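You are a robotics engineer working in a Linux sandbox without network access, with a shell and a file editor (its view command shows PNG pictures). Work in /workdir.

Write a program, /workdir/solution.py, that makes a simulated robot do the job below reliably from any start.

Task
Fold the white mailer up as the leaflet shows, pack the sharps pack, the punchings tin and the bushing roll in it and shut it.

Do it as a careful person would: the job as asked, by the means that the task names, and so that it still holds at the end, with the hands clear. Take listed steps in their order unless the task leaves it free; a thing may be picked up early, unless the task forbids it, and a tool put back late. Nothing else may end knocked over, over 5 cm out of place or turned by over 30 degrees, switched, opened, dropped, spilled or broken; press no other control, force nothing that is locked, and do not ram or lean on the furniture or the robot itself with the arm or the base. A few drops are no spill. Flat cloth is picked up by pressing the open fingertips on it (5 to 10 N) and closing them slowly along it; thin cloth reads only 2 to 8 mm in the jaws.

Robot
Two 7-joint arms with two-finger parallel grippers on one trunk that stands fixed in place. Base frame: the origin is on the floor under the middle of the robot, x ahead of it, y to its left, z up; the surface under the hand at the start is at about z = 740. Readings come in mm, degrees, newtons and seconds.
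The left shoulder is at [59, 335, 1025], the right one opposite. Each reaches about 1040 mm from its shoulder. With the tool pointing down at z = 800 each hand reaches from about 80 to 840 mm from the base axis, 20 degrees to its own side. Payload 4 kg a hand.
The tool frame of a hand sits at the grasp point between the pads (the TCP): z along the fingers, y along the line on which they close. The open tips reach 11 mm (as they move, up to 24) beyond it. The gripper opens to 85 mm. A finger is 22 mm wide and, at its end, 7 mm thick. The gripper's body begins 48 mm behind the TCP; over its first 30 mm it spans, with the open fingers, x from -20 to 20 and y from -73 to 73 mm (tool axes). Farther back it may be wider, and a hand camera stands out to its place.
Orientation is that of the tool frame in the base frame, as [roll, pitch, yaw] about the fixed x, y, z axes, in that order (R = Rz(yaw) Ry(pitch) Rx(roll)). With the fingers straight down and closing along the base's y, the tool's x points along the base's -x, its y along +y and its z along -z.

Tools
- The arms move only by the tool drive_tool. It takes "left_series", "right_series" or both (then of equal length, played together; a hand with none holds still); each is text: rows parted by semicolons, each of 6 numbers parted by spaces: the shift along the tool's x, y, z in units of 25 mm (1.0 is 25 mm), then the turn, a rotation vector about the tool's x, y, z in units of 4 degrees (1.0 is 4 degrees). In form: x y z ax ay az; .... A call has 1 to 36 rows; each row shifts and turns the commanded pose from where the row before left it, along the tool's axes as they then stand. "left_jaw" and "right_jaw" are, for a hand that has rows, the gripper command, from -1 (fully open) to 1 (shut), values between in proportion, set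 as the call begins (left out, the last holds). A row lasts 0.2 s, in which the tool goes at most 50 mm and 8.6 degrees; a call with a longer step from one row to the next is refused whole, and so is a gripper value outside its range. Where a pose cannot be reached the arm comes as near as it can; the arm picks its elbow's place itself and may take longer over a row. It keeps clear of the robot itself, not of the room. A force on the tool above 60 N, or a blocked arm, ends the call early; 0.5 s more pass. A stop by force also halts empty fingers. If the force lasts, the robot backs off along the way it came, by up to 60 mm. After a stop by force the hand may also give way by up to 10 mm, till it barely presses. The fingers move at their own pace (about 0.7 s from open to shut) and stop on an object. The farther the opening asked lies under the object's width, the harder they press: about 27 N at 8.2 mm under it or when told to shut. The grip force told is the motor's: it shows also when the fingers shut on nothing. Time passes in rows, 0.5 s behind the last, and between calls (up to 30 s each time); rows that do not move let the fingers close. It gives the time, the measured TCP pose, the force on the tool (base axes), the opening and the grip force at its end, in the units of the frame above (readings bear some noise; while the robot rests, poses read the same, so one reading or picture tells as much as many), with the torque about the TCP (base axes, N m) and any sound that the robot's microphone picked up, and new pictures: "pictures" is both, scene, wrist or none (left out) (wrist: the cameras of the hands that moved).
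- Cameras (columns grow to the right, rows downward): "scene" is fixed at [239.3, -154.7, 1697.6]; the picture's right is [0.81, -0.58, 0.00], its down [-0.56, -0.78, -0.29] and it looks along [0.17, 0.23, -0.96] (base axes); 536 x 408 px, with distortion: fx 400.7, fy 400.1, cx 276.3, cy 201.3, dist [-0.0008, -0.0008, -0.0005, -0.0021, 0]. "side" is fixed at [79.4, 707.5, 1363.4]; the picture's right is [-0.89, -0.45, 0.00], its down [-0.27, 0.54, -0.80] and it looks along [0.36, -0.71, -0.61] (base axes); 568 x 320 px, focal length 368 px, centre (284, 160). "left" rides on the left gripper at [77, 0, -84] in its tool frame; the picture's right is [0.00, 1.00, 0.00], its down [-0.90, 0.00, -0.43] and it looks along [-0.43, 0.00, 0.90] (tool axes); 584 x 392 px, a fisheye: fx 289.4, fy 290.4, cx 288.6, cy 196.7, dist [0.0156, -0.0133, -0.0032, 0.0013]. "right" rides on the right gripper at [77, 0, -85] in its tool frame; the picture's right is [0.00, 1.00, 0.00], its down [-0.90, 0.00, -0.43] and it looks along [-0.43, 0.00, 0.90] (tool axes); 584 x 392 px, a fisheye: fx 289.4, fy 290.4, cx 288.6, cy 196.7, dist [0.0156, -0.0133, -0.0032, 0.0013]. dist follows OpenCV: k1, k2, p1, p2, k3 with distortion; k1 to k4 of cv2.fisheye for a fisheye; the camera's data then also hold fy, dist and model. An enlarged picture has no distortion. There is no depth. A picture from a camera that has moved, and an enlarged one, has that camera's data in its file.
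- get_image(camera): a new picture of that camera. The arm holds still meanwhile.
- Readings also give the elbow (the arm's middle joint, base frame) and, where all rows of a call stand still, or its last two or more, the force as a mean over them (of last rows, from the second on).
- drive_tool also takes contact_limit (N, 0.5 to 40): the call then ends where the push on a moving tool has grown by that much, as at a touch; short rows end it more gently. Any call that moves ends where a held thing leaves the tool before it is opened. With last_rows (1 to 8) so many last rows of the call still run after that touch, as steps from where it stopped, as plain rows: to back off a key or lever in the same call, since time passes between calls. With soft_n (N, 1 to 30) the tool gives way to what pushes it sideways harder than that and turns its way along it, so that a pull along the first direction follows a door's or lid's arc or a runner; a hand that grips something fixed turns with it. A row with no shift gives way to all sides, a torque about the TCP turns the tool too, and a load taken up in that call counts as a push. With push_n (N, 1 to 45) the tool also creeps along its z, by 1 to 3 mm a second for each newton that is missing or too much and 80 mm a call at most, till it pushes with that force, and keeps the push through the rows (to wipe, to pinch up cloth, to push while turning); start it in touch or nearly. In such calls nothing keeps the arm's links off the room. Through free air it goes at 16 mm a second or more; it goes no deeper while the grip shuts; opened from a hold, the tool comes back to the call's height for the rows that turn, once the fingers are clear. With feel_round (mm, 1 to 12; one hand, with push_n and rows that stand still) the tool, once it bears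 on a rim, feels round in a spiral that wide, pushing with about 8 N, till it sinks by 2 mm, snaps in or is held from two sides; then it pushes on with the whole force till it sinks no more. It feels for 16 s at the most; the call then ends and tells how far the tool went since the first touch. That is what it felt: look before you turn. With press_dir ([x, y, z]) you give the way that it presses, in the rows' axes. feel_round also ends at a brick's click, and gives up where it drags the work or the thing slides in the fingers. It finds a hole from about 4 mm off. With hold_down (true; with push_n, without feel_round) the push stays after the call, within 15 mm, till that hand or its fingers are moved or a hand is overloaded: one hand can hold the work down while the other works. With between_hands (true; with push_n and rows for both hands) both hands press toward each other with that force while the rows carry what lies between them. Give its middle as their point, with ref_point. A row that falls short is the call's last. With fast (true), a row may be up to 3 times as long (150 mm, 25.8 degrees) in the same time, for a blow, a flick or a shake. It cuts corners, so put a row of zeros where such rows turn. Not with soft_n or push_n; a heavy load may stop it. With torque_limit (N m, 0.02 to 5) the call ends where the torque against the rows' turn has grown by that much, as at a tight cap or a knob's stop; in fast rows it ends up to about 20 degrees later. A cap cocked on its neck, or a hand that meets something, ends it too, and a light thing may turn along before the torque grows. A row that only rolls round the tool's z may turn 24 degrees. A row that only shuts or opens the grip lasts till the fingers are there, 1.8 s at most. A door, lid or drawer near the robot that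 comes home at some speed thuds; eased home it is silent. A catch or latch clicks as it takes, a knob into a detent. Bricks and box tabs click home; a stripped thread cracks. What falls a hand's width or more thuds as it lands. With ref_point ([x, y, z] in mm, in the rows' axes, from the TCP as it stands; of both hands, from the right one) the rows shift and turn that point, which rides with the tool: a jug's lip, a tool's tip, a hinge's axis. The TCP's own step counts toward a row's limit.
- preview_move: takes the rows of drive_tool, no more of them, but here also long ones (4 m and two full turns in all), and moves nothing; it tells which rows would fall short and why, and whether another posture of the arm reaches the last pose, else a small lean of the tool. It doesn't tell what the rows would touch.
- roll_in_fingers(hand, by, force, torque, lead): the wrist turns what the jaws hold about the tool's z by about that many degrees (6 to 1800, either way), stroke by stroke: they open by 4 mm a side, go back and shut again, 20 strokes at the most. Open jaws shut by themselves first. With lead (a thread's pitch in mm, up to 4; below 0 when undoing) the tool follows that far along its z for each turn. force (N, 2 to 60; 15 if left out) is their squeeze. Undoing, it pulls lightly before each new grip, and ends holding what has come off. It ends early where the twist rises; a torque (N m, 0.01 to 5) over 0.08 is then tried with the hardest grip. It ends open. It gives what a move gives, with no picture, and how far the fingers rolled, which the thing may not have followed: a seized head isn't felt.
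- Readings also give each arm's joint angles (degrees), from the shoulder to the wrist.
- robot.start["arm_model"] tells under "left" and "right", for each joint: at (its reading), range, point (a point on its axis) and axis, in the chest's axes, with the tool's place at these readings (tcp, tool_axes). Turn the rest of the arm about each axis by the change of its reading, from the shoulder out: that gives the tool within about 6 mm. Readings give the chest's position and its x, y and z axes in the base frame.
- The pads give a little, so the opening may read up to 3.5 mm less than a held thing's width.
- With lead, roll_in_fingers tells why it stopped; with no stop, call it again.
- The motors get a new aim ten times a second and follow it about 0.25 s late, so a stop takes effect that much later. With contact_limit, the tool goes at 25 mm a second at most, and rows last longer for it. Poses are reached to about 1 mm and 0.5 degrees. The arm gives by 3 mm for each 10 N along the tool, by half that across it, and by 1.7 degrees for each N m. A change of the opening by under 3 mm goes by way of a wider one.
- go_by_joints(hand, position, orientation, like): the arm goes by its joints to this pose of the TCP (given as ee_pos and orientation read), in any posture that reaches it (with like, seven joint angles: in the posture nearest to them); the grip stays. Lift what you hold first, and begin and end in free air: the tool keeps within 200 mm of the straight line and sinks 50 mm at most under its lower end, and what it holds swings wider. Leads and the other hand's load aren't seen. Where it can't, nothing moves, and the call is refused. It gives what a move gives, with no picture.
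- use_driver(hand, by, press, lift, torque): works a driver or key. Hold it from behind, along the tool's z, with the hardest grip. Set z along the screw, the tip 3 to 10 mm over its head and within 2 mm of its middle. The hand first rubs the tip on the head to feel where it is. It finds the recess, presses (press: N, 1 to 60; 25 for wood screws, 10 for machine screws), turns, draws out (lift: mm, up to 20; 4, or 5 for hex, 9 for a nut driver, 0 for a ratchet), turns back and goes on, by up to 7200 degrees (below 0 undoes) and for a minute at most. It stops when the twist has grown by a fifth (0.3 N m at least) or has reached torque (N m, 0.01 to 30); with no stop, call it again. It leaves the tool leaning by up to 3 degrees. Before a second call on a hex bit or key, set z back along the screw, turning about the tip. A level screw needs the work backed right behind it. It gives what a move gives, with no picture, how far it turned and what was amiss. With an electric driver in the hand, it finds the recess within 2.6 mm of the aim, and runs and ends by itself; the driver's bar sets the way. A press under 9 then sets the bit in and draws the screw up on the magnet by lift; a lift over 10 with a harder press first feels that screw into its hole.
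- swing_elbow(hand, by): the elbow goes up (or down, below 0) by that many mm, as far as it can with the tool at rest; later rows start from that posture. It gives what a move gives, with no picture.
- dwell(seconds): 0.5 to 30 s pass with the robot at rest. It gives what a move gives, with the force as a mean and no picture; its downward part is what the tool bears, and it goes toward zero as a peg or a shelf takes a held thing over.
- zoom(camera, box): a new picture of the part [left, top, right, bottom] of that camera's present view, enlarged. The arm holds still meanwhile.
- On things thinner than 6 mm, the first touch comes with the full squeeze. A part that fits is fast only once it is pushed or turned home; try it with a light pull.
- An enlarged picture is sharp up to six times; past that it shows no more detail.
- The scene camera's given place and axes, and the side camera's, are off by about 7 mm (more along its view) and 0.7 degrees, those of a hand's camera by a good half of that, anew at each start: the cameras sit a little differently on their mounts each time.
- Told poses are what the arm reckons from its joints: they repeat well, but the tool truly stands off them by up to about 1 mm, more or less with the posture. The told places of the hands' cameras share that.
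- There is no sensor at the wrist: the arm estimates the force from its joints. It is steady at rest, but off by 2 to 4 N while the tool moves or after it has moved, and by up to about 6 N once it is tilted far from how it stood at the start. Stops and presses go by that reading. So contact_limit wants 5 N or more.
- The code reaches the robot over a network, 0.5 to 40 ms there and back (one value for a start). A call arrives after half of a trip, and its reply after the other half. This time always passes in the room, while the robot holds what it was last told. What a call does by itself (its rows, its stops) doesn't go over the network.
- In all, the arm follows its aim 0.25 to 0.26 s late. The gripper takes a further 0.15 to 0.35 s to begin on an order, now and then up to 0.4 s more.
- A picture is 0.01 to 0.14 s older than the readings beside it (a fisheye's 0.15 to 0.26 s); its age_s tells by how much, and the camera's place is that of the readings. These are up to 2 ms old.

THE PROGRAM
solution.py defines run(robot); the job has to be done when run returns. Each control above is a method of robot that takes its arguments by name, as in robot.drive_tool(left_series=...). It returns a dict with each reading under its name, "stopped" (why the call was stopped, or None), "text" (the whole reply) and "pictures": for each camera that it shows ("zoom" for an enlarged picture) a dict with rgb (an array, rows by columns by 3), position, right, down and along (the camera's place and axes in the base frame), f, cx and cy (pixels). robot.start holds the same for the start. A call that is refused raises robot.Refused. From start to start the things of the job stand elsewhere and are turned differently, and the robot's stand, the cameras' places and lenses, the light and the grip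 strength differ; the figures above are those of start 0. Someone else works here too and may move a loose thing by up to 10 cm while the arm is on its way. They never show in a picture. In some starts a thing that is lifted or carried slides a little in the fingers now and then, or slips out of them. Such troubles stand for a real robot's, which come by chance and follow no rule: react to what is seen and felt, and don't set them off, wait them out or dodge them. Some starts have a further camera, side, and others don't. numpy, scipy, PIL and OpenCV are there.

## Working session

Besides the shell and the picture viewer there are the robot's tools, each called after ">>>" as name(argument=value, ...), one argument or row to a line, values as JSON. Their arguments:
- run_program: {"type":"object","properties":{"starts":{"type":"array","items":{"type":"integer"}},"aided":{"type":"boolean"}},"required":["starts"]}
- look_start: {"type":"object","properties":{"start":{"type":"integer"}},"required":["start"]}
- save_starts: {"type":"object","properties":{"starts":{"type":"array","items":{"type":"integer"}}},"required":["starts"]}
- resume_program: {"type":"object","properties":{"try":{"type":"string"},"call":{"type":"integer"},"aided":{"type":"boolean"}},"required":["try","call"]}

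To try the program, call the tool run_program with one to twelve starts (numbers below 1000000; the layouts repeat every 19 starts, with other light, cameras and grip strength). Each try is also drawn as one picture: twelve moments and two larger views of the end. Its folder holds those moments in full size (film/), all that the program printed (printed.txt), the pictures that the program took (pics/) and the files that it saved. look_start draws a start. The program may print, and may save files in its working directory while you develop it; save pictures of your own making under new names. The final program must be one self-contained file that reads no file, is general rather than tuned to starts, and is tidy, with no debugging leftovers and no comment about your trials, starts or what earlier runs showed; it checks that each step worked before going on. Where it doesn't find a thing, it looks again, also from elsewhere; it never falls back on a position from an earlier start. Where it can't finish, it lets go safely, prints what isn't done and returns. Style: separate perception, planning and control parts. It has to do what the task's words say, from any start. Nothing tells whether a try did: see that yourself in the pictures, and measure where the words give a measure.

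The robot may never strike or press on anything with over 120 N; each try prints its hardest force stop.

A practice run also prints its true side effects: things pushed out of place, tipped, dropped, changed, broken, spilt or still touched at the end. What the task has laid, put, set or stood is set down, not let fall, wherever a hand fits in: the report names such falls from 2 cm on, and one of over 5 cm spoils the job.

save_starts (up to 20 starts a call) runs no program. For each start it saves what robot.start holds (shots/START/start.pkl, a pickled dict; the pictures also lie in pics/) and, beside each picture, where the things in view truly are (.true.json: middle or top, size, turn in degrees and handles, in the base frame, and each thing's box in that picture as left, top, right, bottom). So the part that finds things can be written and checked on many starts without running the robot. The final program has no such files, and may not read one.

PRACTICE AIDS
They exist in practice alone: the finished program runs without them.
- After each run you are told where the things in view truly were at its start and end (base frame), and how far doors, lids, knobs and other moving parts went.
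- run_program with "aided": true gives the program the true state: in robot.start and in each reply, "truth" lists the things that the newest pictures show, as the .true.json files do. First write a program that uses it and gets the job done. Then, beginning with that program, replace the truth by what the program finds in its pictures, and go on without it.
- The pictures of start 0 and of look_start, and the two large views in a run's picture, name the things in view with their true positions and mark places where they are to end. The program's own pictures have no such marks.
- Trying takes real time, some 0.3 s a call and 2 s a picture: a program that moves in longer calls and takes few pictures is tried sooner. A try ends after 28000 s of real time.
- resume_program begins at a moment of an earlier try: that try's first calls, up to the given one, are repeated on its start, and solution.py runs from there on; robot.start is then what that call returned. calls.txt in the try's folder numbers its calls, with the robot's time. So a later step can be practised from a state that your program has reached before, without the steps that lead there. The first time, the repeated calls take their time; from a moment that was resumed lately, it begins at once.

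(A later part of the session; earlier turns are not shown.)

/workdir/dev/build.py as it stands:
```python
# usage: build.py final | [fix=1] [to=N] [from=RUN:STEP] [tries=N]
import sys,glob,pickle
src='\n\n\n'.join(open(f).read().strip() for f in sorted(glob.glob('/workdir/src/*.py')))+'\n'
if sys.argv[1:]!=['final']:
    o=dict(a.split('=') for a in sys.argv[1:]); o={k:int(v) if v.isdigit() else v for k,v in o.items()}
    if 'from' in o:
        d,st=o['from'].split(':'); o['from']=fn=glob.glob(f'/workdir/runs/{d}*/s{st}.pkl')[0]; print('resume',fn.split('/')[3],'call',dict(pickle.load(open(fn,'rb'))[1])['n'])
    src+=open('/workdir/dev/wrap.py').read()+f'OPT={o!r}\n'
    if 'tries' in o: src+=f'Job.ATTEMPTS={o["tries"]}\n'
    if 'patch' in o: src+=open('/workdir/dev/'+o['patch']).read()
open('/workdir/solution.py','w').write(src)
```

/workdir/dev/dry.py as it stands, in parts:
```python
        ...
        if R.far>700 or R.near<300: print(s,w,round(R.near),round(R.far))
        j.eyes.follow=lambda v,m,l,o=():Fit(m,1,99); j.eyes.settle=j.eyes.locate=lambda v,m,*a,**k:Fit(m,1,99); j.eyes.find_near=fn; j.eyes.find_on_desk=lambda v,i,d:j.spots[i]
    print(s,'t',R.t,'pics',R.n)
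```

View /workdir/runs/063_start384/film.png

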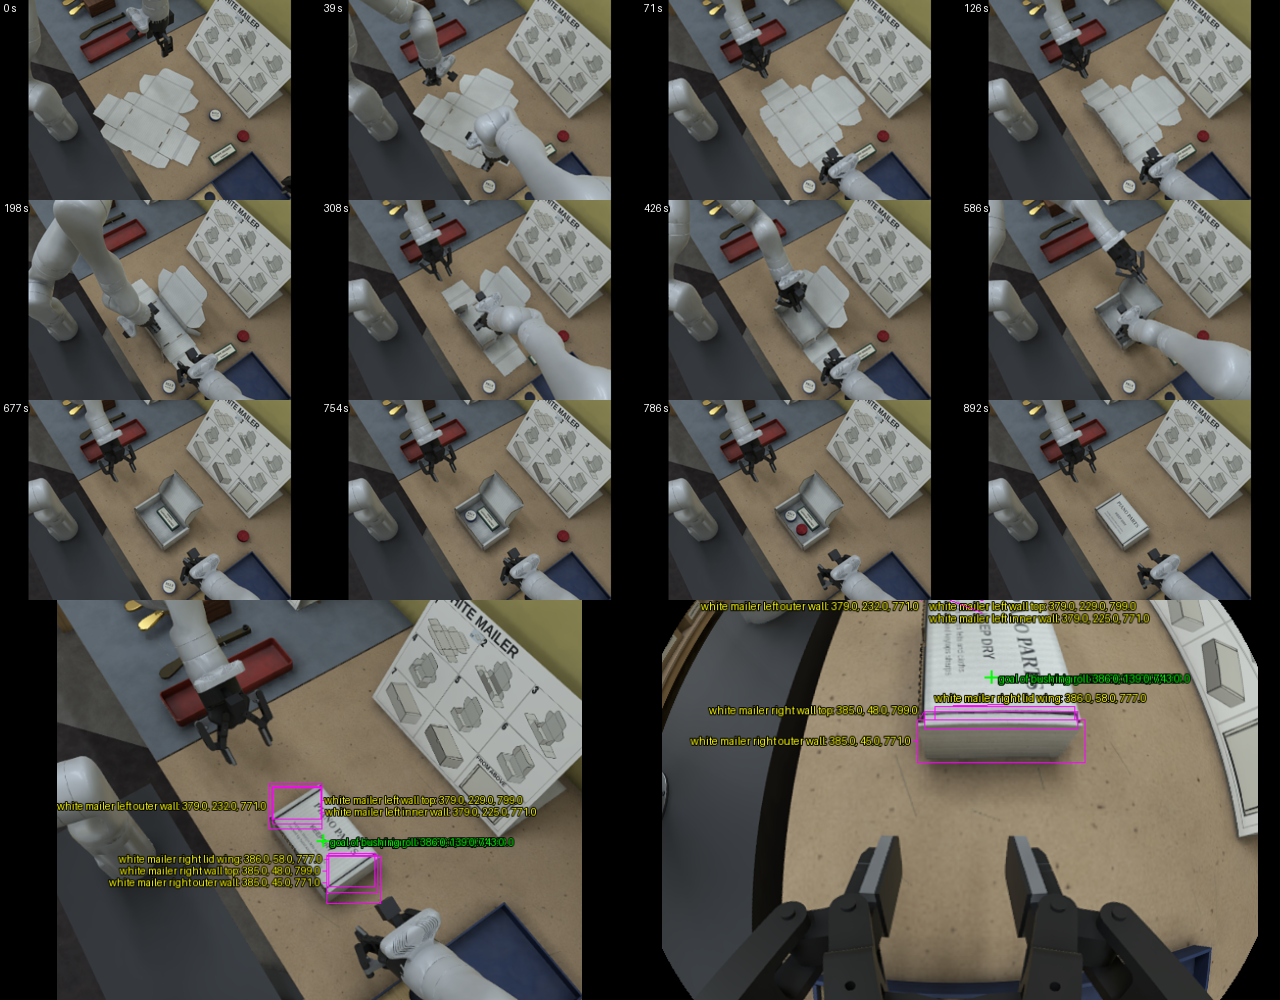

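```bash
cd /workdir; sed -i 's/lambda v,i,d:j.spots\[i\]/lambda v,i,d:(j.spots[i],1)/' dev/dry.py; python dev/dry.py 9 2>&1 | tail -2; awk '$2>255 && $2<325 {printf "%s:%s:%s ", $1,$2,substr($4,1,2)}' runs/063_start384/calls.txt; echo; ls -d runs/06[0-2]*; grep -n "HOVER =" src/*.py; f=$(ls runs/061*/moves.txt | head -1); sed -n 30,42p $f | cut -c1-220; cat dev/wrap.py
```

```text
{'sharps pack': Spot(xy=array([ 0., 33.]), yaw=180.0), 'punchings tin': Spot(xy=array([-49., -18.]), yaw=180.0), 'bushing roll': Spot(xy=array([ 22., -16.]), yaw=180.0)}
9 t 583.1999999999991 pics 150
156:255.9:dw 157:255.9:ge 158:256.0:ge 159:257.9:dr 160:260.2:dr 161:261.7:dr 162:262.7:dw 163:262.7:ge 164:262.8:ge 165:263.6:dr 166:266.7:dr 167:267.8:dr 168:268.7:dr 169:269.4:dr 170:270.1:dr 171:271.2:dw 172:271.2:ge 173:273.7:dr 174:277.0:dr 175:278.5:dr 176:283.1:dw 177:284.5:dr 178:285.7:dr 179:286.6:dr 180:288.3:dr 181:289.6:dr 182:290.5:dr 183:291.8:dr 184:297.7:dr 185:299.0:dr 186:299.9:dr 187:303.4:dr 188:304.7:dr 189:307.0:dr 190:308.0:dw 191:308.0:ge 192:308.0:ge 193:310.3:dr 194:313.4:dr 195:314.5:dr 196:315.4:dr 197:316.1:dr 198:317.1:dw 199:317.1:ge 200:319.8:dr 201:323.2:dr 
runs/060_start12
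runs/060_start202
runs/060_start31
runs/061_start202
runs/062_start202
src/c_planning.py:11:HOVER = 4.0                        # a pressing finger starts this far over the card

# ======== DEV WRAPPER ========
import pickle, time, traceback
np.set_printoptions(precision=1, suppress=True, linewidth=200)
_LOG = open('log.txt', 'w')
_print = print
def log(*a): _print(*a, file=_LOG, flush=True)
def print(*a): log('PRINT', *a)
SH = {'x':'x','y':'y','yaw':'yaw','front wall':'F','back wall':'B','lid':'lid','tuck flap':'tuck','left front ear':'LFe','left back ear':'LBe','right front ear':'RFe','right back ear':'RBe',
 'left outer wall':'Lo','left wall top':'Lt','left inner wall':'Li','right outer wall':'Ro','right wall top':'Rt','right inner wall':'Ri','left lid wing':'Lw','right lid wing':'Rw'}
class Count:
    def __init__(s, r): s._r=r; s.n=0; s.start=r.start; s.Refused=r.Refused; s.T={}; s.fresh={}; s.t=0; s.calls=open('moves.txt','w'); s.joints=open('joints.txt','w')
    def __getattr__(s, k):
        def f(**kw):
            assert s.n<OPT.get('cap',900); s.n+=1; z=getattr(s._r,k)(**kw); s.t=z.get('time_s',s.t)
            if k!='get_image': s.fresh={}
            for t in z.get('truth',[]): s.T[t['name']]=t; s.fresh[t['name']]=t
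            if k!='get_image':
                extra=[l for l in z['text'].split('\n') if not l.startswith(('time_s','left_','right_','chest','left joints','right joints','stops so far'))]
                if extra and k=='drive_tool': log('  ',s.n,'!!',' | '.join(extra).replace('; the commanded pose is now the measured one','')[:400])
                m=JOB.mailer; o=[]
                for h in SIDES:
                    R=Rotation.from_euler('xyz',z[h+'_orientation'],degrees=True).as_matrix()
                    o.append('%s%s %s F%s w%.1f'%(h[0],'*' if h+'_series' in kw else ' ',m.to_local(z[h+'_ee_pos']+R@TIP),np.array(z[h+'_contact_force'])@m.axes,z[h+'_width']))
                _print(s.n,'%.0f'%s.t,k[:5],*o,file=s.calls,flush=True)
                _print(s.n,*[x for h in SIDES for x in (h[0]+('*' if h+'_series' in kw else ' '),np.round(z[h+'_joint angles']).astype(int),np.round(z[h+'_elbow']).astype(int))],file=s.joints,flush=True)
            return z
        return f
_vi=View.__init__
def _init(s,camera,picture,mount,table,reading):
    _vi(s,camera,picture,mount,table,reading); s.raw=(camera,{**s.lens,'table':table,'png':cv2.imencode('.png',picture['rgb'])[1]},{k:v for k,v in reading.items() if k not in('pictures','truth')})
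View.__init__=_init
def true_state(T):
    t={k:T['white mailer '+k]['now'] for k in SH if 'white mailer '+k in T}
    if 'white mailer' in T: m=T['white mailer']; t.update(x=m['centre'][0],y=m['centre'][1],yaw=m['yaw'])
    return t
def spy(name):
    g=getattr(Eyes,name)
    def f(s,views,*a,**k):
        mounts={c:m.copy() for c,m in s.mounts.items()}; r=g(s,views,*a,**k)
        plain=[dict(x) if isinstance(x,Mailer) else tuple(x) if isinstance(x,tuple) else x for x in a]
        if OPT.get('save',1): pickle.dump(dict(views=[v.raw for v in views],mounts=mounts,args=plain,kw=k,truth=dict(ROB.T),fresh=list(ROB.fresh),step=STEP),open('p%04d_%s_%s.pkl'%(ROB.n,name,a[0].name[:2] if isinstance(a[0],Item) else ''),'wb'))
        if isinstance(r,Fit):
            t=true_state(ROB.fresh); m=r.mailer
            e={k:wrap(m[k]-v) if k=='yaw' else m[k]-v for k,v in t.items()}
            show=[k for k in SH if k not in('x','y','yaw') and (abs(e.get(k,0))>4 or abs(m[k]-OLD.get(k,0))>4)]; OLD.update({k:m[k] for k in show})
            log('  ',ROB.n,name[:3],'%.2f/%d'%r[1:],vec(m['x'],m['y'],m['yaw']),'e',vec(*[e.get(k,np.nan) for k in('x','y','yaw')]) if t else '',*['%s=%.0f'%(SH[k],m[k])+('(%.0f)'%t[k] if k in t else '') for k in show])
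            bad={k:t[k] for k in e if abs(e[k])>(6 if k in('x','y') else 3 if k=='yaw' else 12)}
            if OPT.get('fix') and name=='follow' and (bad or not r.sound):
                log('   OVERRIDE',[SH[k] for k in bad]); r=Fit(m.but(t if set(bad)&{'x','y','yaw'} else bad),1.,999)
        else:
            t=ROB.T.get(a[0].name); log('  ',ROB.n,name,a[0].name,r and (r.xy,round(r.yaw)),'score %.2f'%SCORE[0],*(['e',r.xy-t['centre'][:2] if r else t['centre'],t.get('tilt')] if t else []))
        return r
    setattr(Eyes,name,f)
_find=Eyes.find; SCORE=[0]; OLD={}
def _f(*a,**k):
    r=_find(*a,**k); SCORE[0]=r[1]; return r
Eyes.find=staticmethod(_f)
for _n in ('follow','settle','find_near','find_on_desk'): spy(_n)
def _plain(x):
    if isinstance(x,Mailer): return ('@M',dict(x))
    if isinstance(x,tuple) and hasattr(x,'_fields'): return ('@N',type(x).__name__,[_plain(v) for v in x])
    if isinstance(x,dict): return ('@D',[(_plain(k),_plain(v)) for k,v in x.items()])
    if isinstance(x,(list,tuple)): return type(x)(_plain(v) for v in x)
    return x
def _back(x):
    if isinstance(x,tuple) and x and isinstance(x[0],str):
        if x[0]=='@M': return Mailer(x[1])
        if x[0]=='@N':
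            v=globals()[x[1]](*[_back(v) for v in x[2]]); return next(i for i in ITEMS if i.name==v.name) if x[1]=='Item' else v
        if x[0]=='@D': return {_back(k):_back(v) for k,v in x[1]}
    if isinstance(x,(list,tuple)): return type(x)(_back(v) for v in x)
    return x
def run(robot):
    global ROB,JOB,STEP
    ROB=Count(robot); first=0
    if OPT.get('from'): ROB.start={**robot.start,'pictures':{}}; z=_back(pickle.load(open(OPT['from'],'rb'))); ROB.start={**z['hands']['reading'],'pictures':{c:{'rgb':np.zeros((2,2,3))} for c in CAMERAS}}
    JOB=job=Job(ROB); parts=dict(job=job,hands=job.hands,eyes=job.eyes)
    if OPT.get('from'):
        ROB.n=z['n']; ROB.T=z['T']; first=OPT.get('first',z['next'])
        for k,o in parts.items(): o.__dict__.update(z[k])
        job.hands.pressing={h:Press(p,job.hands.force(h)-33*EZ,-36*EZ) if isinstance(p,Pose) else p for h,p in job.hands.pressing.items()}
        if not job.eyes.tables: job.eyes.tables={c:vec(.15,.28,4.95) for c in CAMERAS}
    for i,(STEP,step) in list(enumerate(job.steps()))[first:OPT.get('to',99)+1]:
        t=time.process_time(); log('==',i,STEP)
        try: ok=job.attempt(STEP,step)
        except Exception: log(traceback.format_exc()); _print('crash'); return
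        log('   ->',ok,'n',ROB.n,'t%.0f cpu%.0f'%(ROB.t,time.process_time()-t))
        if not ok: _print('Not done:',STEP); return
        pickle.dump(_plain(dict(n=ROB.n,T=ROB.T,next=i+1,**{k:{a:v for a,v in o.__dict__.items() if a not in('robot','hands','eyes')} for k,o in parts.items()})),open('s%d.pkl'%i,'wb'))ls: cannot access 'runs/061*/moves.txt': No such file or directory
```

```bash
cd /workdir; sed -n 1,62p src/c_planning.py; sed -n 178,200p src/c_planning.py; ls runs/*/moves.txt | tail -12; awk '$2>225 && $2<300 {printf "%s:%s:%s ", $1,$2,substr($4,1,2)}' runs/063_start383/calls.txt; echo;  awk '$2>316 && $2<345 {printf "%s:%s:%s ", $1,$2,substr($4,1,2)}' runs/063_start384/calls.txt; echo; ls runs/063_start384/pics | grep png | awk -F_ '$1>165 && $1<235' | tr '\n' ' '
```

```text
# ---------------------------------------------------------------------------------------------
# Planning
# ---------------------------------------------------------------------------------------------

Pose = namedtuple("Pose", "position axes")
Hold = namedtuple("Hold", "pose opening push")
Block = namedtuple("Block", "length width height")

TIP = vec(0, 0, 24)                # the middle of the shut fingertips, in the tool's frame
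FINGER_X, FINGER_Y = 11.0, 7.0     # a fingertip's half width and its thickness
HOVER = 4.0                        # a pressing finger starts this far over the card
GRIP_HEIGHT = 4.0                  # of the fingertips over the foot of a gripped item
LID_OPENING = 46.0                 # less than the tuck flap's length, so that it cannot slip out
SQUARE_YAW = -90.0                 # the lid points away from the robot
NOTCH = vec(144, 60.4, 0)          # between an ear's end and a side of the flat blank
GATE = vec(190, -30)               # beside the box and in front of its open lid

# The box's four walls, its open lid and the lid's wings, at local spots.
OPEN_BOX = ([(Block(190, 3, 61), Spot(vec(0, y), 0)) for y in (-62, 62)]
            + [(Block(10, 124, 61), Spot(vec(x, 0), 0)) for x in (-90, 90)]
            + [(Block(170, 110, 230), Spot(vec(0, 125), 0))]
            + [(Block(8, 40, 155), Spot(vec(x, 62), 0)) for x in (-81, 81)])

# The open gripper fits only into the middle of the box: each item is set down there, and those
# that would be in the next one's way are then pushed in a direction, up to a distance.
BERTHS = {PACK: Spot(vec(0, 2), 180.0), TIN: Spot(vec(-20, -18), 270.0), ROLL: Spot(vec(22, -16), 270.0)}
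PUSHES = {PACK: (vec(0, 1), 33.0), TIN: (vec(-1, 0), 49.0)}


def tool(camera, lean=0.0, toward=0.0):
    """Tool axes: fingers down, the camera at one azimuth, the wrist leaning toward another."""
    return turn(lean * heading(toward + 90)) @ turn(camera * EZ) @ np.diag([1.0, -1, -1])


def edgewise(along, outward, slant):
    """Tool axes with the pads parallel to a flap, the wrist `slant` off its crease's direction."""
    z = -(along * cos(slant) + outward * sin(slant))
    x = along * sin(slant) - outward * cos(slant)
    return np.column_stack([x, np.cross(z, x), z])


def lowest_tip(axes):
    """The point of the shut fingertips that meets a level surface first."""
    return TIP - vec(FINGER_X, FINGER_Y, 0) * np.clip(20 * axes[2], -1, 1)


def shifted(pose, shift):
    return Pose(pose.position + shift, pose.axes)


def backed(pose, distance):
    return shifted(pose, -distance * pose.axes[:, 2])


def raised(pose, height):
    return shifted(pose, height * EZ)


def wrist_roll(hand, pose):
    """Roughly the last joint's angle: 0 with the camera turned away from the shoulder."""
    return wrap(azimuth_of(pose.axes[:, 0]) - azimuth_of(pose.position - shoulder(hand)))


    @staticmethod
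    def crease_opening(angle):
        return 30 * np.tan(np.radians(180 - angle)) + 2 * HALF_CARD

    def ear_fold(self, end, opening, top):
        """Gives the way there, the sweep, the pose for creasing and the way off."""
        t, axes, height = 1 if end == "back" else -1, tool(180, 15), 28
        if end == "back" or self.cramped(self.pose((126, -124, height), axes)):
            axes, height = tool(180, 66), 38       # from the side, under the lid's wing

        def at(out, inward, up=0.0, width=opening):
            point = (EAR_X + out, t * (FLOOR_Y - inward + width / 2), height + up)
            return self.pose(point, axes, vec(FINGER_X, 0, tip_depth(width)))

        tip_out, tip_in, _ = EAR * heading(min(self.mailer[f"{self.side} {end} ear"], -25))
        way_there = [at(110, tip_in - 25, 70), at(70, tip_in - 25, 10),
                     at(tip_out - 19, tip_in - 25), at(tip_out - 18, tip_in)]
        sweep = [at(35, -17), at(38, -2), at(31, 12), at(22, 20),
                 at(10, 25), at(1, 27), at(-10, 28), at(-30, 30)]
        gap = self.crease_opening(top)
        return way_there, sweep, at(-30, gap - HALF_CARD, 0, gap), [at(-28, 32), at(25, 33), at(80, 30, 60)]

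runs/056_start0/moves.txt
runs/057_start0/moves.txt
runs/057_start1/moves.txt
runs/057_start13/moves.txt
runs/057_start14/moves.txt
runs/057_start4/moves.txt
runs/057_start5/moves.txt
runs/057_start7/moves.txt
runs/060_start12/moves.txt
runs/060_start202/moves.txt
runs/060_start31/moves.txt
runs/062_start202/moves.txt
140:225.7:dr 141:230.2:dw 142:231.7:dr 143:234.4:dr 144:236.4:dr 145:237.4:dw 146:237.5:ge 147:237.5:ge 148:239.4:dr 149:242.5:dr 150:244.7:dr 151:245.7:dw 152:245.8:ge 153:245.8:ge 154:247.4:dr 155:250.5:dr 156:251.6:dr 157:252.5:dr 158:253.2:dr 159:254.2:dw 160:254.2:ge 161:257.5:dr 162:260.9:dr 163:262.2:dr 164:266.7:dw 165:268.0:dr 166:270.7:dr 167:272.6:dr 168:273.6:dw 169:273.6:ge 170:273.6:ge 171:275.5:dw 172:275.5:ge 173:278.2:dr 174:281.7:dr 175:283.2:dr 176:287.8:dw 177:289.1:dr 178:292.5:dr 179:294.4:dr 180:295.4:dw 181:295.4:ge 182:295.5:ge 183:299.2:dr 
197:316.1:dr 198:317.1:dw 199:317.1:ge 200:319.8:dr 201:323.2:dr 202:325.4:dr 203:331.9:dw 204:333.2:dr 205:335.9:dr 206:337.9:dr 207:338.9:dw 208:338.9:ge 209:338.9:ge 210:340.7:dw 211:340.7:ge 212:343.3:dr 
174_left.png 175_right.png 177_right.png 187_left.png 188_right.png 194_left.png 195_right.png 203_left.png 225_left.png 226_right.png 233_left.png 
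```

```bash
cd /workdir; for r in 060_start12 060_start31 057_start4 057_start7 057_start0; do n=$(grep -A12 "== 6 " runs/$r/log.txt | grep -m1 -- "->" | awk '{print $4}'); echo $r $n $(grep -A3 "== 6 " runs/$r/log.txt | grep -m1 fol); awk -v n=$n '$1>=n-11 && $1<=n-3' runs/$r/moves.txt | tr -s ' '; done; n=$(grep -A12 "== 6 " runs/060_start12/log.txt | grep -m1 -- "->" | awk '{print $4}'); awk -v n=$n '$1>=n-11 && $1<=n-3' runs/060_start12/joints.txt 2>/dev/null | tr -s ' '
```

```text
060_start12 173 == 6 fold in the left front ear
162 262 dwell l [-190.4 -31.1 109.3] F[-1.1 -3. -2. ] w0.0 r [13.3 1.3 8.5] F[-2.9 -1. 31.5] w0.0
164 265 drive l* [-123.4 -98.5 26.4] F[-1.1 -2.8 -0.4] w34.0 r [12.1 1. 8.5] F[-3.6 -0.7 31.1] w0.0
165 268 drive l* [-64.4 -51.3 27.4] F[-3.2 -2. -2.9] w34.0 r [12.1 1. 8.5] F[-3.5 -1.3 30.9] w0.0
166 270 drive l* [-64.5 -53.2 27.8] F[-3.6 -4.4 -3.3] w15.1 r [12.1 1. 8.5] F[-3.5 -1.1 30.9] w0.0
167 274 dwell l [-64.5 -53.2 27.8] F[-3.5 -4.1 -3.3] w15.1 r [12.2 1. 8.5] F[-3.4 -1.2 31. ] w0.0
168 275 drive l* [-64.8 -51.4 27.2] F[-1. -1. -3.] w34.0 r [12.2 1. 8.5] F[-3.6 -1.4 31.2] w0.0
169 278 drive l* [-173.3 -45.6 86. ] F[-0.8 -2. -4.1] w34.0 r [12. 1.3 8.5] F[-4.1 -1.1 31.1] w0.0
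170 280 drive l* [-189.2 -30.4 109.4] F[-1.3 -3.4 -2.9] w34.0 r [12. 1.3 8.5] F[-4.5 -0.9 29.6] w0.0
060_start31 172 == 6 fold in the left front ear
161 262 dwell l [-189.1 -31.3 110. ] F[0.1 0. 1.7] w0.0 r [14.7 0.1 8.1] F[ 4.5 1.7 36.4] w0.0
163 266 drive l* [-124.4 -97.5 25.6] F[ 1.9 -0.3 2.2] w34.1 r [13.5 -1.7 8.1] F[ 3.1 1.1 35.6] w0.0
164 269 drive l* [-64. -51.2 27.4] F[0.6 2.1 0.4] w34.1 r [13.5 -1.7 8.1] F[ 2.7 1.4 36.3] w0.0
165 271 drive l* [-63.7 -53.5 28. ] F[ 0.4 -1.8 2.6] w14.3 r [13.5 -1.7 8.1] F[ 3.2 1.2 35.4] w0.0
166 275 dwell l [-63.8 -53.4 28. ] F[ 0.6 -2.1 2.5] w14.3 r [13.5 -1.6 8.1] F[ 3.3 0.7 36.3] w0.0
167 276 drive l* [-64.7 -51.7 27.2] F[ 0.9 -0.4 1.3] w34.1 r [13.5 -1.6 8.1] F[ 3.8 1.2 35.5] w0.0
168 279 drive l* [-173.8 -45.6 86.3] F[ 4.3 -0.2 -1.7] w34.1 r [13.4 -1.4 8.1] F[ 2. 1.3 35.4] w0.0
169 281 drive l* [-189.1 -30.8 109.4] F[ 1.1 -1.1 -0.2] w34.1 r [13.4 -1.4 8.1] F[ 3.8 0.8 35.9] w0.0
057_start4 184 == 6 fold in the left front ear
173 281 dwell l [-189.5 -28.7 109.2] F[ 0.2 -0.6 -1.4] w0.0 r [12.6 1.3 7.8] F[-1.2 2.6 33.5] w0.0
175 283 drive l* [-124. -98.2 26.3] F[ 2. -0.8 -0.4] w34.0 r [12.5 1. 7.8] F[-1.5 2.4 32.7] w0.0
176 286 drive l* [-63.9 -51.4 27.3] F[-0.6 -0.5 -1.2] w34.0 r [12.5 1.1 7.8] F[-1.8 1.8 33.1] w0.0
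177 288 drive l* [-64.1 -52.2 27.2] F[ 0.9 -2.8 0.1] w16.0 r [12.5 1.1 7.8] F[-1.8 1.9 33.3] w0.0
178 292 dwell l [-64.1 -52.1 27.2] F[ 1.5 -2.8 0.5] w16.0 r [12.5 1.1 7.8] F[-2. 2.2 32.7] w0.0
179 294 drive l* [-64.7 -51.9 27.1] F[-0. -0.3 -1.4] w34.0 r [12.5 1.1 7.8] F[-1.9 2. 33.2] w0.0
180 297 drive l* [-173.2 -45.7 86.3] F[ 1.4 -0.1 -1.1] w34.0 r [12.5 1.1 7.8] F[-2.1 2.2 33.2] w0.0
181 299 drive l* [-189. -28.4 108.7] F[ 1.7 -0.1 -0.8] w34.0 r [12.5 1.1 7.8] F[-2.3 1.8 33. ] w0.0
057_start7 171 == 6 fold in the left front ear
160 257 dwell l [-189.3 -28.1 109.4] F[-1.2 -1.5 -3.6] w0.0 r [14.6 1.3 7.5] F[ 0.3 0.3 35.2] w0.0
162 260 drive l* [-123.5 -98.9 26.6] F[-1.3 -2.8 -3.7] w34.1 r [14.5 0.5 7.5] F[ 0.3 0.2 35.2] w0.0
163 264 drive l* [-63.5 -52.8 27.2] F[-1.6 -1.8 -2.8] w34.1 r [14.4 0.5 7.5] F[ 0.3 0.1 35. ] w0.0
164 265 drive l* [-64.3 -53.8 27. ] F[-1.7 -5.8 -3.2] w14.3 r [14.4 0.5 7.5] F[ 0.3 0.1 34.9] w0.0
165 270 dwell l [-64.3 -53.8 27. ] F[-1.7 -5.7 -3.1] w14.3 r [14.4 0.6 7.5] F[ 0.2 0.1 35. ] w0.0
166 271 drive l* [-63.9 -52.7 27.4] F[-2. -2.2 -3.2] w34.4 r [14.4 0.6 7.5] F[ 0.3 0.1 34.9] w0.0
167 274 drive l* [-172.8 -46.3 86.6] F[-2.1 -2.5 -3.9] w34.4 r [14.4 0.6 7.5] F[ 0.4 -0.2 34.2] w0.0
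168 276 drive l* [-189.9 -28.3 109.1] F[-2.3 -2.3 -2.1] w34.4 r [14.4 0.6 7.5] F[ 0.6 -1.3 34.7] w0.0
057_start0 172 == 6 fold in the left front ear
161 262 dwell l [-189.7 -32. 109.1] F[1.8 0. 0.2] w0.0 r [15.5 1.7 8. ] F[ 2.2 -1.1 34.7] w0.0
163 265 drive l* [-125.2 -99.3 26.1] F[ 2.2 -1.6 -1.5] w34.0 r [15. 2.1 8. ] F[ 1.2 -1.7 34.8] w0.0
164 268 drive l* [-65.1 -52.6 27. ] F[-1.5 1.8 -1.2] w34.0 r [15. 2.1 8. ] F[ 1.8 -1.1 34.5] w0.0
165 270 drive l* [-66.1 -52.8 27.6] F[-0.9 -0.6 -0.8] w15.6 r [15. 2.1 8. ] F[ 2.1 -1. 34.9] w0.0
166 274 dwell l [-66.2 -52.7 27.6] F[-0.7 -0.4 -0.1] w15.6 r [14.9 2.1 8. ] F[ 1.9 -1.1 34.8] w0.0
167 276 drive l* [-66. -52.9 26.7] F[-0.6 0.5 -0.4] w34.8 r [14.9 2.1 8. ] F[ 1.8 -1.2 35. ] w0.0
168 278 drive l* [-174.5 -46.7 86.2] F[ 1.8 0.4 -0.2] w34.4 r [14.9 2.2 8. ] F[ 2. -1.2 34.7] w0.0
169 280 drive l* [-190.3 -32.9 108.8] F[ 1.1 0. -0.8] w34.4 r [14.9 2.2 8. ] F[ 1.5 -1.1 33.5] w0.0
162 l [-60 38 -37 124 -23 46 135] [ 180 553 1361] r [ 16 50 -33 115 4 0 52] [ 370 -249 1298]
164 l* [-70 74 -36 129 -16 34 150] [ 191 712 1144] r [ 16 50 -33 115 4 0 52] [ 370 -249 1298]
165 l* [-61 78 -43 128 -23 25 147] [ 252 693 1116] r [ 16 50 -33 115 4 0 52] [ 370 -249 1298]
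166 l* [-61 78 -43 128 -23 26 147] [ 252 693 1116] r [ 16 50 -33 115 4 0 52] [ 370 -249 1298]
167 l [-61 78 -43 128 -23 26 147] [ 252 693 1116] r [ 16 50 -33 115 4 0 52] [ 370 -249 1298]
168 l* [-61 78 -43 128 -23 25 147] [ 252 694 1115] r [ 16 50 -33 115 4 0 52] [ 370 -249 1298]
169 l* [-70 64 -39 119 -19 52 143] [ 181 685 1216] r [ 16 50 -33 115 4 0 52] [ 370 -249 1298]
170 l* [-62 39 -41 124 -19 45 130] [ 175 567 1353] r [ 16 50 -33 115 4 0 52] [ 370 -249 1298]
```

```bash
cd /workdir; python dev/build.py final; python -m pyflakes solution.py 2>&1 | head; python -c "import ast;ast.parse(open('solution.py').read())"; awk 'length>110' solution.py | head; diff dev/solution_063.py solution.py; cp solution.py dev/solution_065.py; cp -r src dev/src_065
```

```text
python3.13: No module named pyflakes
285,287c285,289
< def table_tone(rgb):
<     """The tone of the brown desk in a picture that shows much of it."""
<     tones = tones_of(rgb).reshape(-1, 3)
---
> def table_tone(view):
>     """The tone of the brown desk, from the part of a view in which no wall can be mistaken for it."""
>     ahead = np.insert(grid((150, 801), WORKSPACE[1], 25).reshape(-1, 2), 2, TABLE_Z, axis=1)
>     hull = cv2.convexHull(np.int32(view.project(ahead)))
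>     tones = view.tones[cv2.fillConvexPoly(np.zeros(view.tones.shape[:2], np.uint8), hull, 1) > 0]
433c435,437
<         self.tables = {camera: table_tone(robot.start["pictures"][camera]["rgb"]) for camera in CAMERAS}
---
>         pictures = robot.start["pictures"]
>         self.tables = {camera: table_tone(View(camera, pictures[camera], mount, 0, robot.start))
>                        for camera, mount in self.mounts.items()}
597a602
>         """The item's spot, or None, and how sure that is."""
600c605
<         return spot if score > 0.3 else None
---
>         return spot if score > 0.3 else None, score
1457c1462,1464
<         """Looks for an item all over the desk, from one place after another."""
---
>         """Looks for an item all over the desk, from one place after another. A likeness far from
>         where the item was last seen counts only if no other place shows a better one."""
>         sightings = []
1461,1465c1468,1478
<             spot = self.eyes.find_on_desk(self.look() if lookout or not views else views, item, self.desk)
<             if spot:
<                 self.spots[item] = spot
<                 return spot
<         raise Trouble(f"the {item.name} is not to be seen")
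---
>             if lookout or not views:
>                 views = self.look()
>             spot, score = self.eyes.find_on_desk(views, item, self.desk)
>             if spot and norm(spot.xy - self.spots.get(item, spot).xy) < 130:
>                 break
>             sightings.append((spot, score))
>         else:
>             spot = max(sightings, key=lambda sighting: sighting[1])[0]
>         require(spot, f"the {item.name} is not to be seen")
>         self.spots[item] = spot
>         return spot
1771a1785
>         self.check_packed(item)
1794d1807
<         self.check_packed(item)
```

>>> run_program(
  starts=[388,570,572,574,575,576,578,580,581,583,586,587],
)

```text
start 388: the program ran to its end; ended at 813 s after 557 calls; force stops 0; side effects: none; picture: runs/066_start388/film.png
truly, at the start (base frame, mm): white mailer middle [360.0, 107.0, 741.0], turned -103.0 degrees; sharps pack middle [584.0, -197.0, 748.0], turned 155.0 degrees; white mailer inside top [364.0, 106.0, 743.0], turned -103.0 degrees; punchings tin middle [461.0, -174.0, 749.0], turned 123.0 degrees; bushing roll middle [331.0, -191.0, 748.0], turned 127.0 degrees; white mailer back wall middle [446.0, 87.0, 741.0], turned to -0.0 degrees (shut 90.0, open 0.0); white mailer left back ear middle [471.0, 200.0, 741.0], turned to 0.0 degrees (shut 90.0, open 0.0); white mailer lid middle [530.0, 67.0, 741.0], turned to -0.0 degrees (shut 90.0, open 0.0); white mailer left lid wing middle [555.0, 168.0, 741.0], turned to 0.0 degrees (shut 90.0, open 0.0); white mailer left outer wall middle [388.0, 226.0, 741.0], turned to -0.0 degrees (shut 90.0, open 0.0); white mailer right back ear middle [419.0, -26.0, 741.0], turned to 0.0 degrees (shut 90.0, open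 0.0); white mailer left wall top middle [396.0, 258.0, 741.0], turned to 0.0 degrees (shut 90.0, open 0.0); care kit case middle [467.0, -395.0, 754.0], turned -90.0 degrees; white mailer right lid wing middle [508.0, -33.0, 741.0], turned to 0.0 degrees (shut 90.0, open 0.0); white mailer right outer wall middle [333.0, -12.0, 741.0], turned to -0.0 degrees (shut 90.0, open 0.0); white mailer front wall middle [275.0, 127.0, 741.0], turned to 0.0 degrees (shut 90.0, open 0.0)
truly, at the end (base frame, mm): white mailer middle [403.0, 102.0, 741.0], turned -90.0 degrees; sharps pack middle [435.0, 101.0, 751.0], turned 90.0 degrees; white mailer inside top [407.0, 102.0, 743.0], turned -90.0 degrees; punchings tin middle [388.0, 150.0, 752.0], turned 135.0 degrees; bushing roll middle [387.0, 80.0, 751.0], turned 135.0 degrees; white mailer right wall top middle [404.0, 12.0, 799.0], turned to 92.4 degrees (shut 90.0, open 0.0); white mailer left wall top middle [403.0, 192.0, 799.0], turned to 92.6 degrees (shut 90.0, open 0.0); white mailer right front ear middle [369.0, 12.0, 771.0], turned to 89.5 degrees (shut 90.0, open 0.0); white mailer right outer wall middle [404.0, 9.0, 771.0], turned to 89.5 degrees (shut 90.0, open 0.0); white mailer left front ear middle [369.0, 192.0, 771.0], turned to 89.5 degrees (shut 90.0, open 0.0); white mailer left outer wall middle [403.0, 196.0, 771.0], turned to 89.5 degrees (shut 90.0, open 0.0); white mailer right inner wall middle [404.0, 16.0, 771.0], turned to 86.9 degrees (shut 90.0, open 0.0); white mailer right lid wing middle [404.0, 22.0, 777.0], turned to 95.5 degrees (shut 90.0, open 0.0); white mailer left inner wall middle [403.0, 189.0, 771.0], turned to 86.7 degrees (shut 90.0, open 0.0); white mailer left lid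 wing middle [404.0, 182.0, 777.0], turned to 95.3 degrees (shut 90.0, open 0.0); white mailer right back ear middle [437.0, 12.0, 769.0], turned to 89.5 degrees (shut 90.0, open 0.0)
truly, parts that move: white mailer back wall turns from 90 (shut) to 0 (open) degrees: -0 at the start, -0 to 158.5 on the way, 89.8 at the end; white mailer left back ear turns from 90 (shut) to 0 (open) degrees: 0 at the start, -70.4 to 155.7 on the way, 89.5 at the end; white mailer lid turns from 90 (shut) to 0 (open) degrees: -0 at the start, -65.8 to 91.4 on the way, 91.4 at the end; white mailer left lid wing turns from 90 (shut) to 0 (open) degrees: 0 at the start, 0 to 163.9 on the way, 95.3 at the end; white mailer left outer wall turns from 90 (shut) to 0 (open) degrees: -0 at the start, -0 to 90.5 on the way, 89.5 at the end; white mailer right back ear turns from 90 (shut) to 0 (open) degrees: 0 at the start, -70.4 to 155.3 on the way, 89.5 at the end; white mailer left wall top turns from 90 (shut) to 0 (open) degrees: 0 at the start, -1.6 to 99.5 on the way, 92.6 at the end; white mailer right lid wing turns from 90 (shut) to 0 (open) degrees: 0 at the start, -0.1 to 164 on the way, 95.5 at the end
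The mailer is folded, packed and shut.

start 570: the program ran to its end; ended at 798 s after 549 calls; force stops 0; side effects: none; picture: runs/066_start570/film.png
truly, at the start (base frame, mm): white mailer middle [350.0, 154.0, 741.0], turned -103.0 degrees; sharps pack middle [571.0, -112.0, 748.0], turned -138.0 degrees; white mailer inside top [354.0, 153.0, 743.0], turned -103.0 degrees; punchings tin middle [428.0, -92.0, 749.0], turned -154.0 degrees; bushing roll middle [351.0, -126.0, 748.0], turned -115.0 degrees; white mailer left back ear middle [460.0, 248.0, 741.0], turned to 0.0 degrees (shut 90.0, open 0.0); white mailer left wall top middle [384.0, 305.0, 741.0], turned to 0.0 degrees (shut 90.0, open 0.0); white mailer left outer wall middle [377.0, 273.0, 741.0], turned to -0.0 degrees (shut 90.0, open 0.0); white mailer left lid wing middle [544.0, 215.0, 741.0], turned to 0.0 degrees (shut 90.0, open 0.0); white mailer left inner wall middle [391.0, 336.0, 741.0], turned to 0.0 degrees (shut 90.0, open 0.0); care kit case middle [467.0, -295.0, 754.0], turned -90.0 degrees; white mailer back wall middle [436.0, 134.0, 741.0], turned to -0.0 degrees (shut 90.0, open 0.0); white mailer right back ear middle [409.0, 21.0, 741.0], turned to 0.0 degrees (shut 90.0, open 0.0); white mailer right lid wing middle [498.0, 14.0, 741.0], turned to 0.0 degrees (shut 90.0, open 0.0); white mailer right inner wall middle [309.0, -29.0, 741.0], turned to 0.0 degrees (shut 90.0, open 0.0); white mailer lid middle [520.0, 115.0, 741.0], turned to -0.0 degrees (shut 90.0, open 0.0)
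truly, at the end (base frame, mm): white mailer middle [402.0, 175.0, 741.0], turned -92.0 degrees; sharps pack middle [435.0, 174.0, 751.0], turned -93.0 degrees; white mailer inside top [406.0, 175.0, 743.0], turned -92.0 degrees; punchings tin middle [388.0, 222.0, 752.0], turned -155.0 degrees; bushing roll middle [384.0, 153.0, 751.0], turned -119.0 degrees; white mailer right wall top middle [399.0, 85.0, 799.0], turned to 92.4 degrees (shut 90.0, open 0.0); white mailer left wall top middle [406.0, 265.0, 799.0], turned to 93.4 degrees (shut 90.0, open 0.0); white mailer right outer wall middle [399.0, 82.0, 771.0], turned to 89.5 degrees (shut 90.0, open 0.0); white mailer left front ear middle [373.0, 266.0, 770.0], turned to 89.5 degrees (shut 90.0, open 0.0); white mailer right front ear middle [366.0, 86.0, 770.0], turned to 89.5 degrees (shut 90.0, open 0.0); white mailer left outer wall middle [406.0, 269.0, 771.0], turned to 89.5 degrees (shut 90.0, open 0.0); white mailer right inner wall middle [399.0, 89.0, 771.0], turned to 86.9 degrees (shut 90.0, open 0.0); white mailer right lid wing middle [400.0, 95.0, 777.0], turned to 93.7 degrees (shut 90.0, open 0.0); white mailer left inner wall middle [406.0, 261.0, 771.0], turned to 85.9 degrees (shut 90.0, open 0.0); white mailer left lid wing middle [406.0, 255.0, 777.0], turned to 95.1 degrees (shut 90.0, open 0.0); white mailer right back ear middle [432.0, 84.0, 769.0], turned to 89.5 degrees (shut 90.0, open 0.0)
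truly, parts that move: white mailer left back ear turns from 90 (shut) to 0 (open) degrees: 0 at the start, -72.3 to 156 on the way, 89.5 at the end; white mailer left wall top turns from 90 (shut) to 0 (open) degrees: 0 at the start, -1.4 to 99.6 on the way, 93.4 at the end; white mailer left outer wall turns from 90 (shut) to 0 (open) degrees: -0 at the start, -0 to 90.5 on the way, 89.5 at the end; white mailer left lid wing turns from 90 (shut) to 0 (open) degrees: 0 at the start, 0 to 163.4 on the way, 95.1 at the end; white mailer left inner wall turns from 90 (shut) to 0 (open) degrees: 0 at the start, 0 to 110.8 on the way, 85.9 at the end; white mailer back wall turns from 90 (shut) to 0 (open) degrees: -0 at the start, -0 to 159.1 on the way, 90.6 at the end; white mailer right back ear turns from 90 (shut) to 0 (open) degrees: 0 at the start, -72.3 to 155.4 on the way, 89.5 at the end; white mailer right lid wing turns from 90 (shut) to 0 (open) degrees: 0 at the start, -0.3 to 160.8 on the way, 93.7 at the end
The mailer is folded, packed and shut.

start 572: the program ran to its end; ended at 818 s after 558 calls; force stops 0; side effects: none; picture: runs/066_start572/film.png
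truly, at the start (base frame, mm): white mailer middle [439.0, 148.0, 741.0], turned -57.0 degrees; sharps pack middle [375.0, -113.0, 748.0], turned -76.0 degrees; white mailer inside top [442.0, 150.0, 743.0], turned -57.0 degrees; punchings tin middle [589.0, -165.0, 749.0], turned -10.0 degrees; bushing roll middle [505.0, -149.0, 748.0], turned -35.0 degrees; white mailer back wall middle [513.0, 196.0, 741.0], turned to -0.0 degrees (shut 90.0, open 0.0); white mailer right back ear middle [575.0, 98.0, 741.0], turned to 0.0 degrees (shut 90.0, open 0.0); white mailer lid middle [585.0, 243.0, 741.0], turned to -0.0 degrees (shut 90.0, open 0.0); white mailer right lid wing middle [642.0, 157.0, 741.0], turned to 0.0 degrees (shut 90.0, open 0.0); white mailer right outer wall middle [505.0, 45.0, 741.0], turned to -0.0 degrees (shut 90.0, open 0.0); white mailer left back ear middle [449.0, 293.0, 741.0], turned to 0.0 degrees (shut 90.0, open 0.0); white mailer left lid wing middle [530.0, 330.0, 741.0], turned to 0.0 degrees (shut 90.0, open 0.0); white mailer right wall top middle [523.0, 18.0, 741.0], turned to 0.0 degrees (shut 90.0, open 0.0); white mailer left outer wall middle [372.0, 251.0, 741.0], turned to -0.0 degrees (shut 90.0, open 0.0); white mailer front wall middle [365.0, 101.0, 741.0], turned to 0.0 degrees (shut 90.0, open 0.0); white mailer tuck flap middle [655.0, 288.0, 741.0], turned to -0.0 degrees (shut 90.0, open 0.0)
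truly, at the end (base frame, mm): white mailer middle [409.0, 152.0, 741.0], turned -89.0 degrees; sharps pack middle [439.0, 154.0, 751.0], turned -80.0 degrees; white mailer inside top [413.0, 152.0, 743.0], turned -89.0 degrees; punchings tin middle [388.0, 199.0, 752.0], turned 11.0 degrees; bushing roll middle [392.0, 130.0, 751.0], turned -23.0 degrees; white mailer right wall top middle [410.0, 62.0, 800.0], turned to 86.2 degrees (shut 90.0, open 0.0); white mailer left wall top middle [408.0, 243.0, 799.0], turned to 90.8 degrees (shut 90.0, open 0.0); white mailer right outer wall middle [410.0, 59.0, 771.0], turned to 89.5 degrees (shut 90.0, open 0.0); white mailer right front ear middle [377.0, 62.0, 769.0], turned to 89.5 degrees (shut 90.0, open 0.0); white mailer left outer wall middle [408.0, 246.0, 771.0], turned to 89.5 degrees (shut 90.0, open 0.0); white mailer left front ear middle [375.0, 242.0, 769.0], turned to 89.5 degrees (shut 90.0, open 0.0); white mailer right inner wall middle [410.0, 66.0, 771.0], turned to 93.1 degrees (shut 90.0, open 0.0); white mailer right lid wing middle [410.0, 72.0, 777.0], turned to 93.4 degrees (shut 90.0, open 0.0); white mailer left inner wall middle [408.0, 239.0, 771.0], turned to 88.5 degrees (shut 90.0, open 0.0); white mailer left lid wing middle [408.0, 233.0, 777.0], turned to 94.9 degrees (shut 90.0, open 0.0); white mailer right back ear middle [442.0, 63.0, 769.0], turned to 89.5 degrees (shut 90.0, open 0.0)
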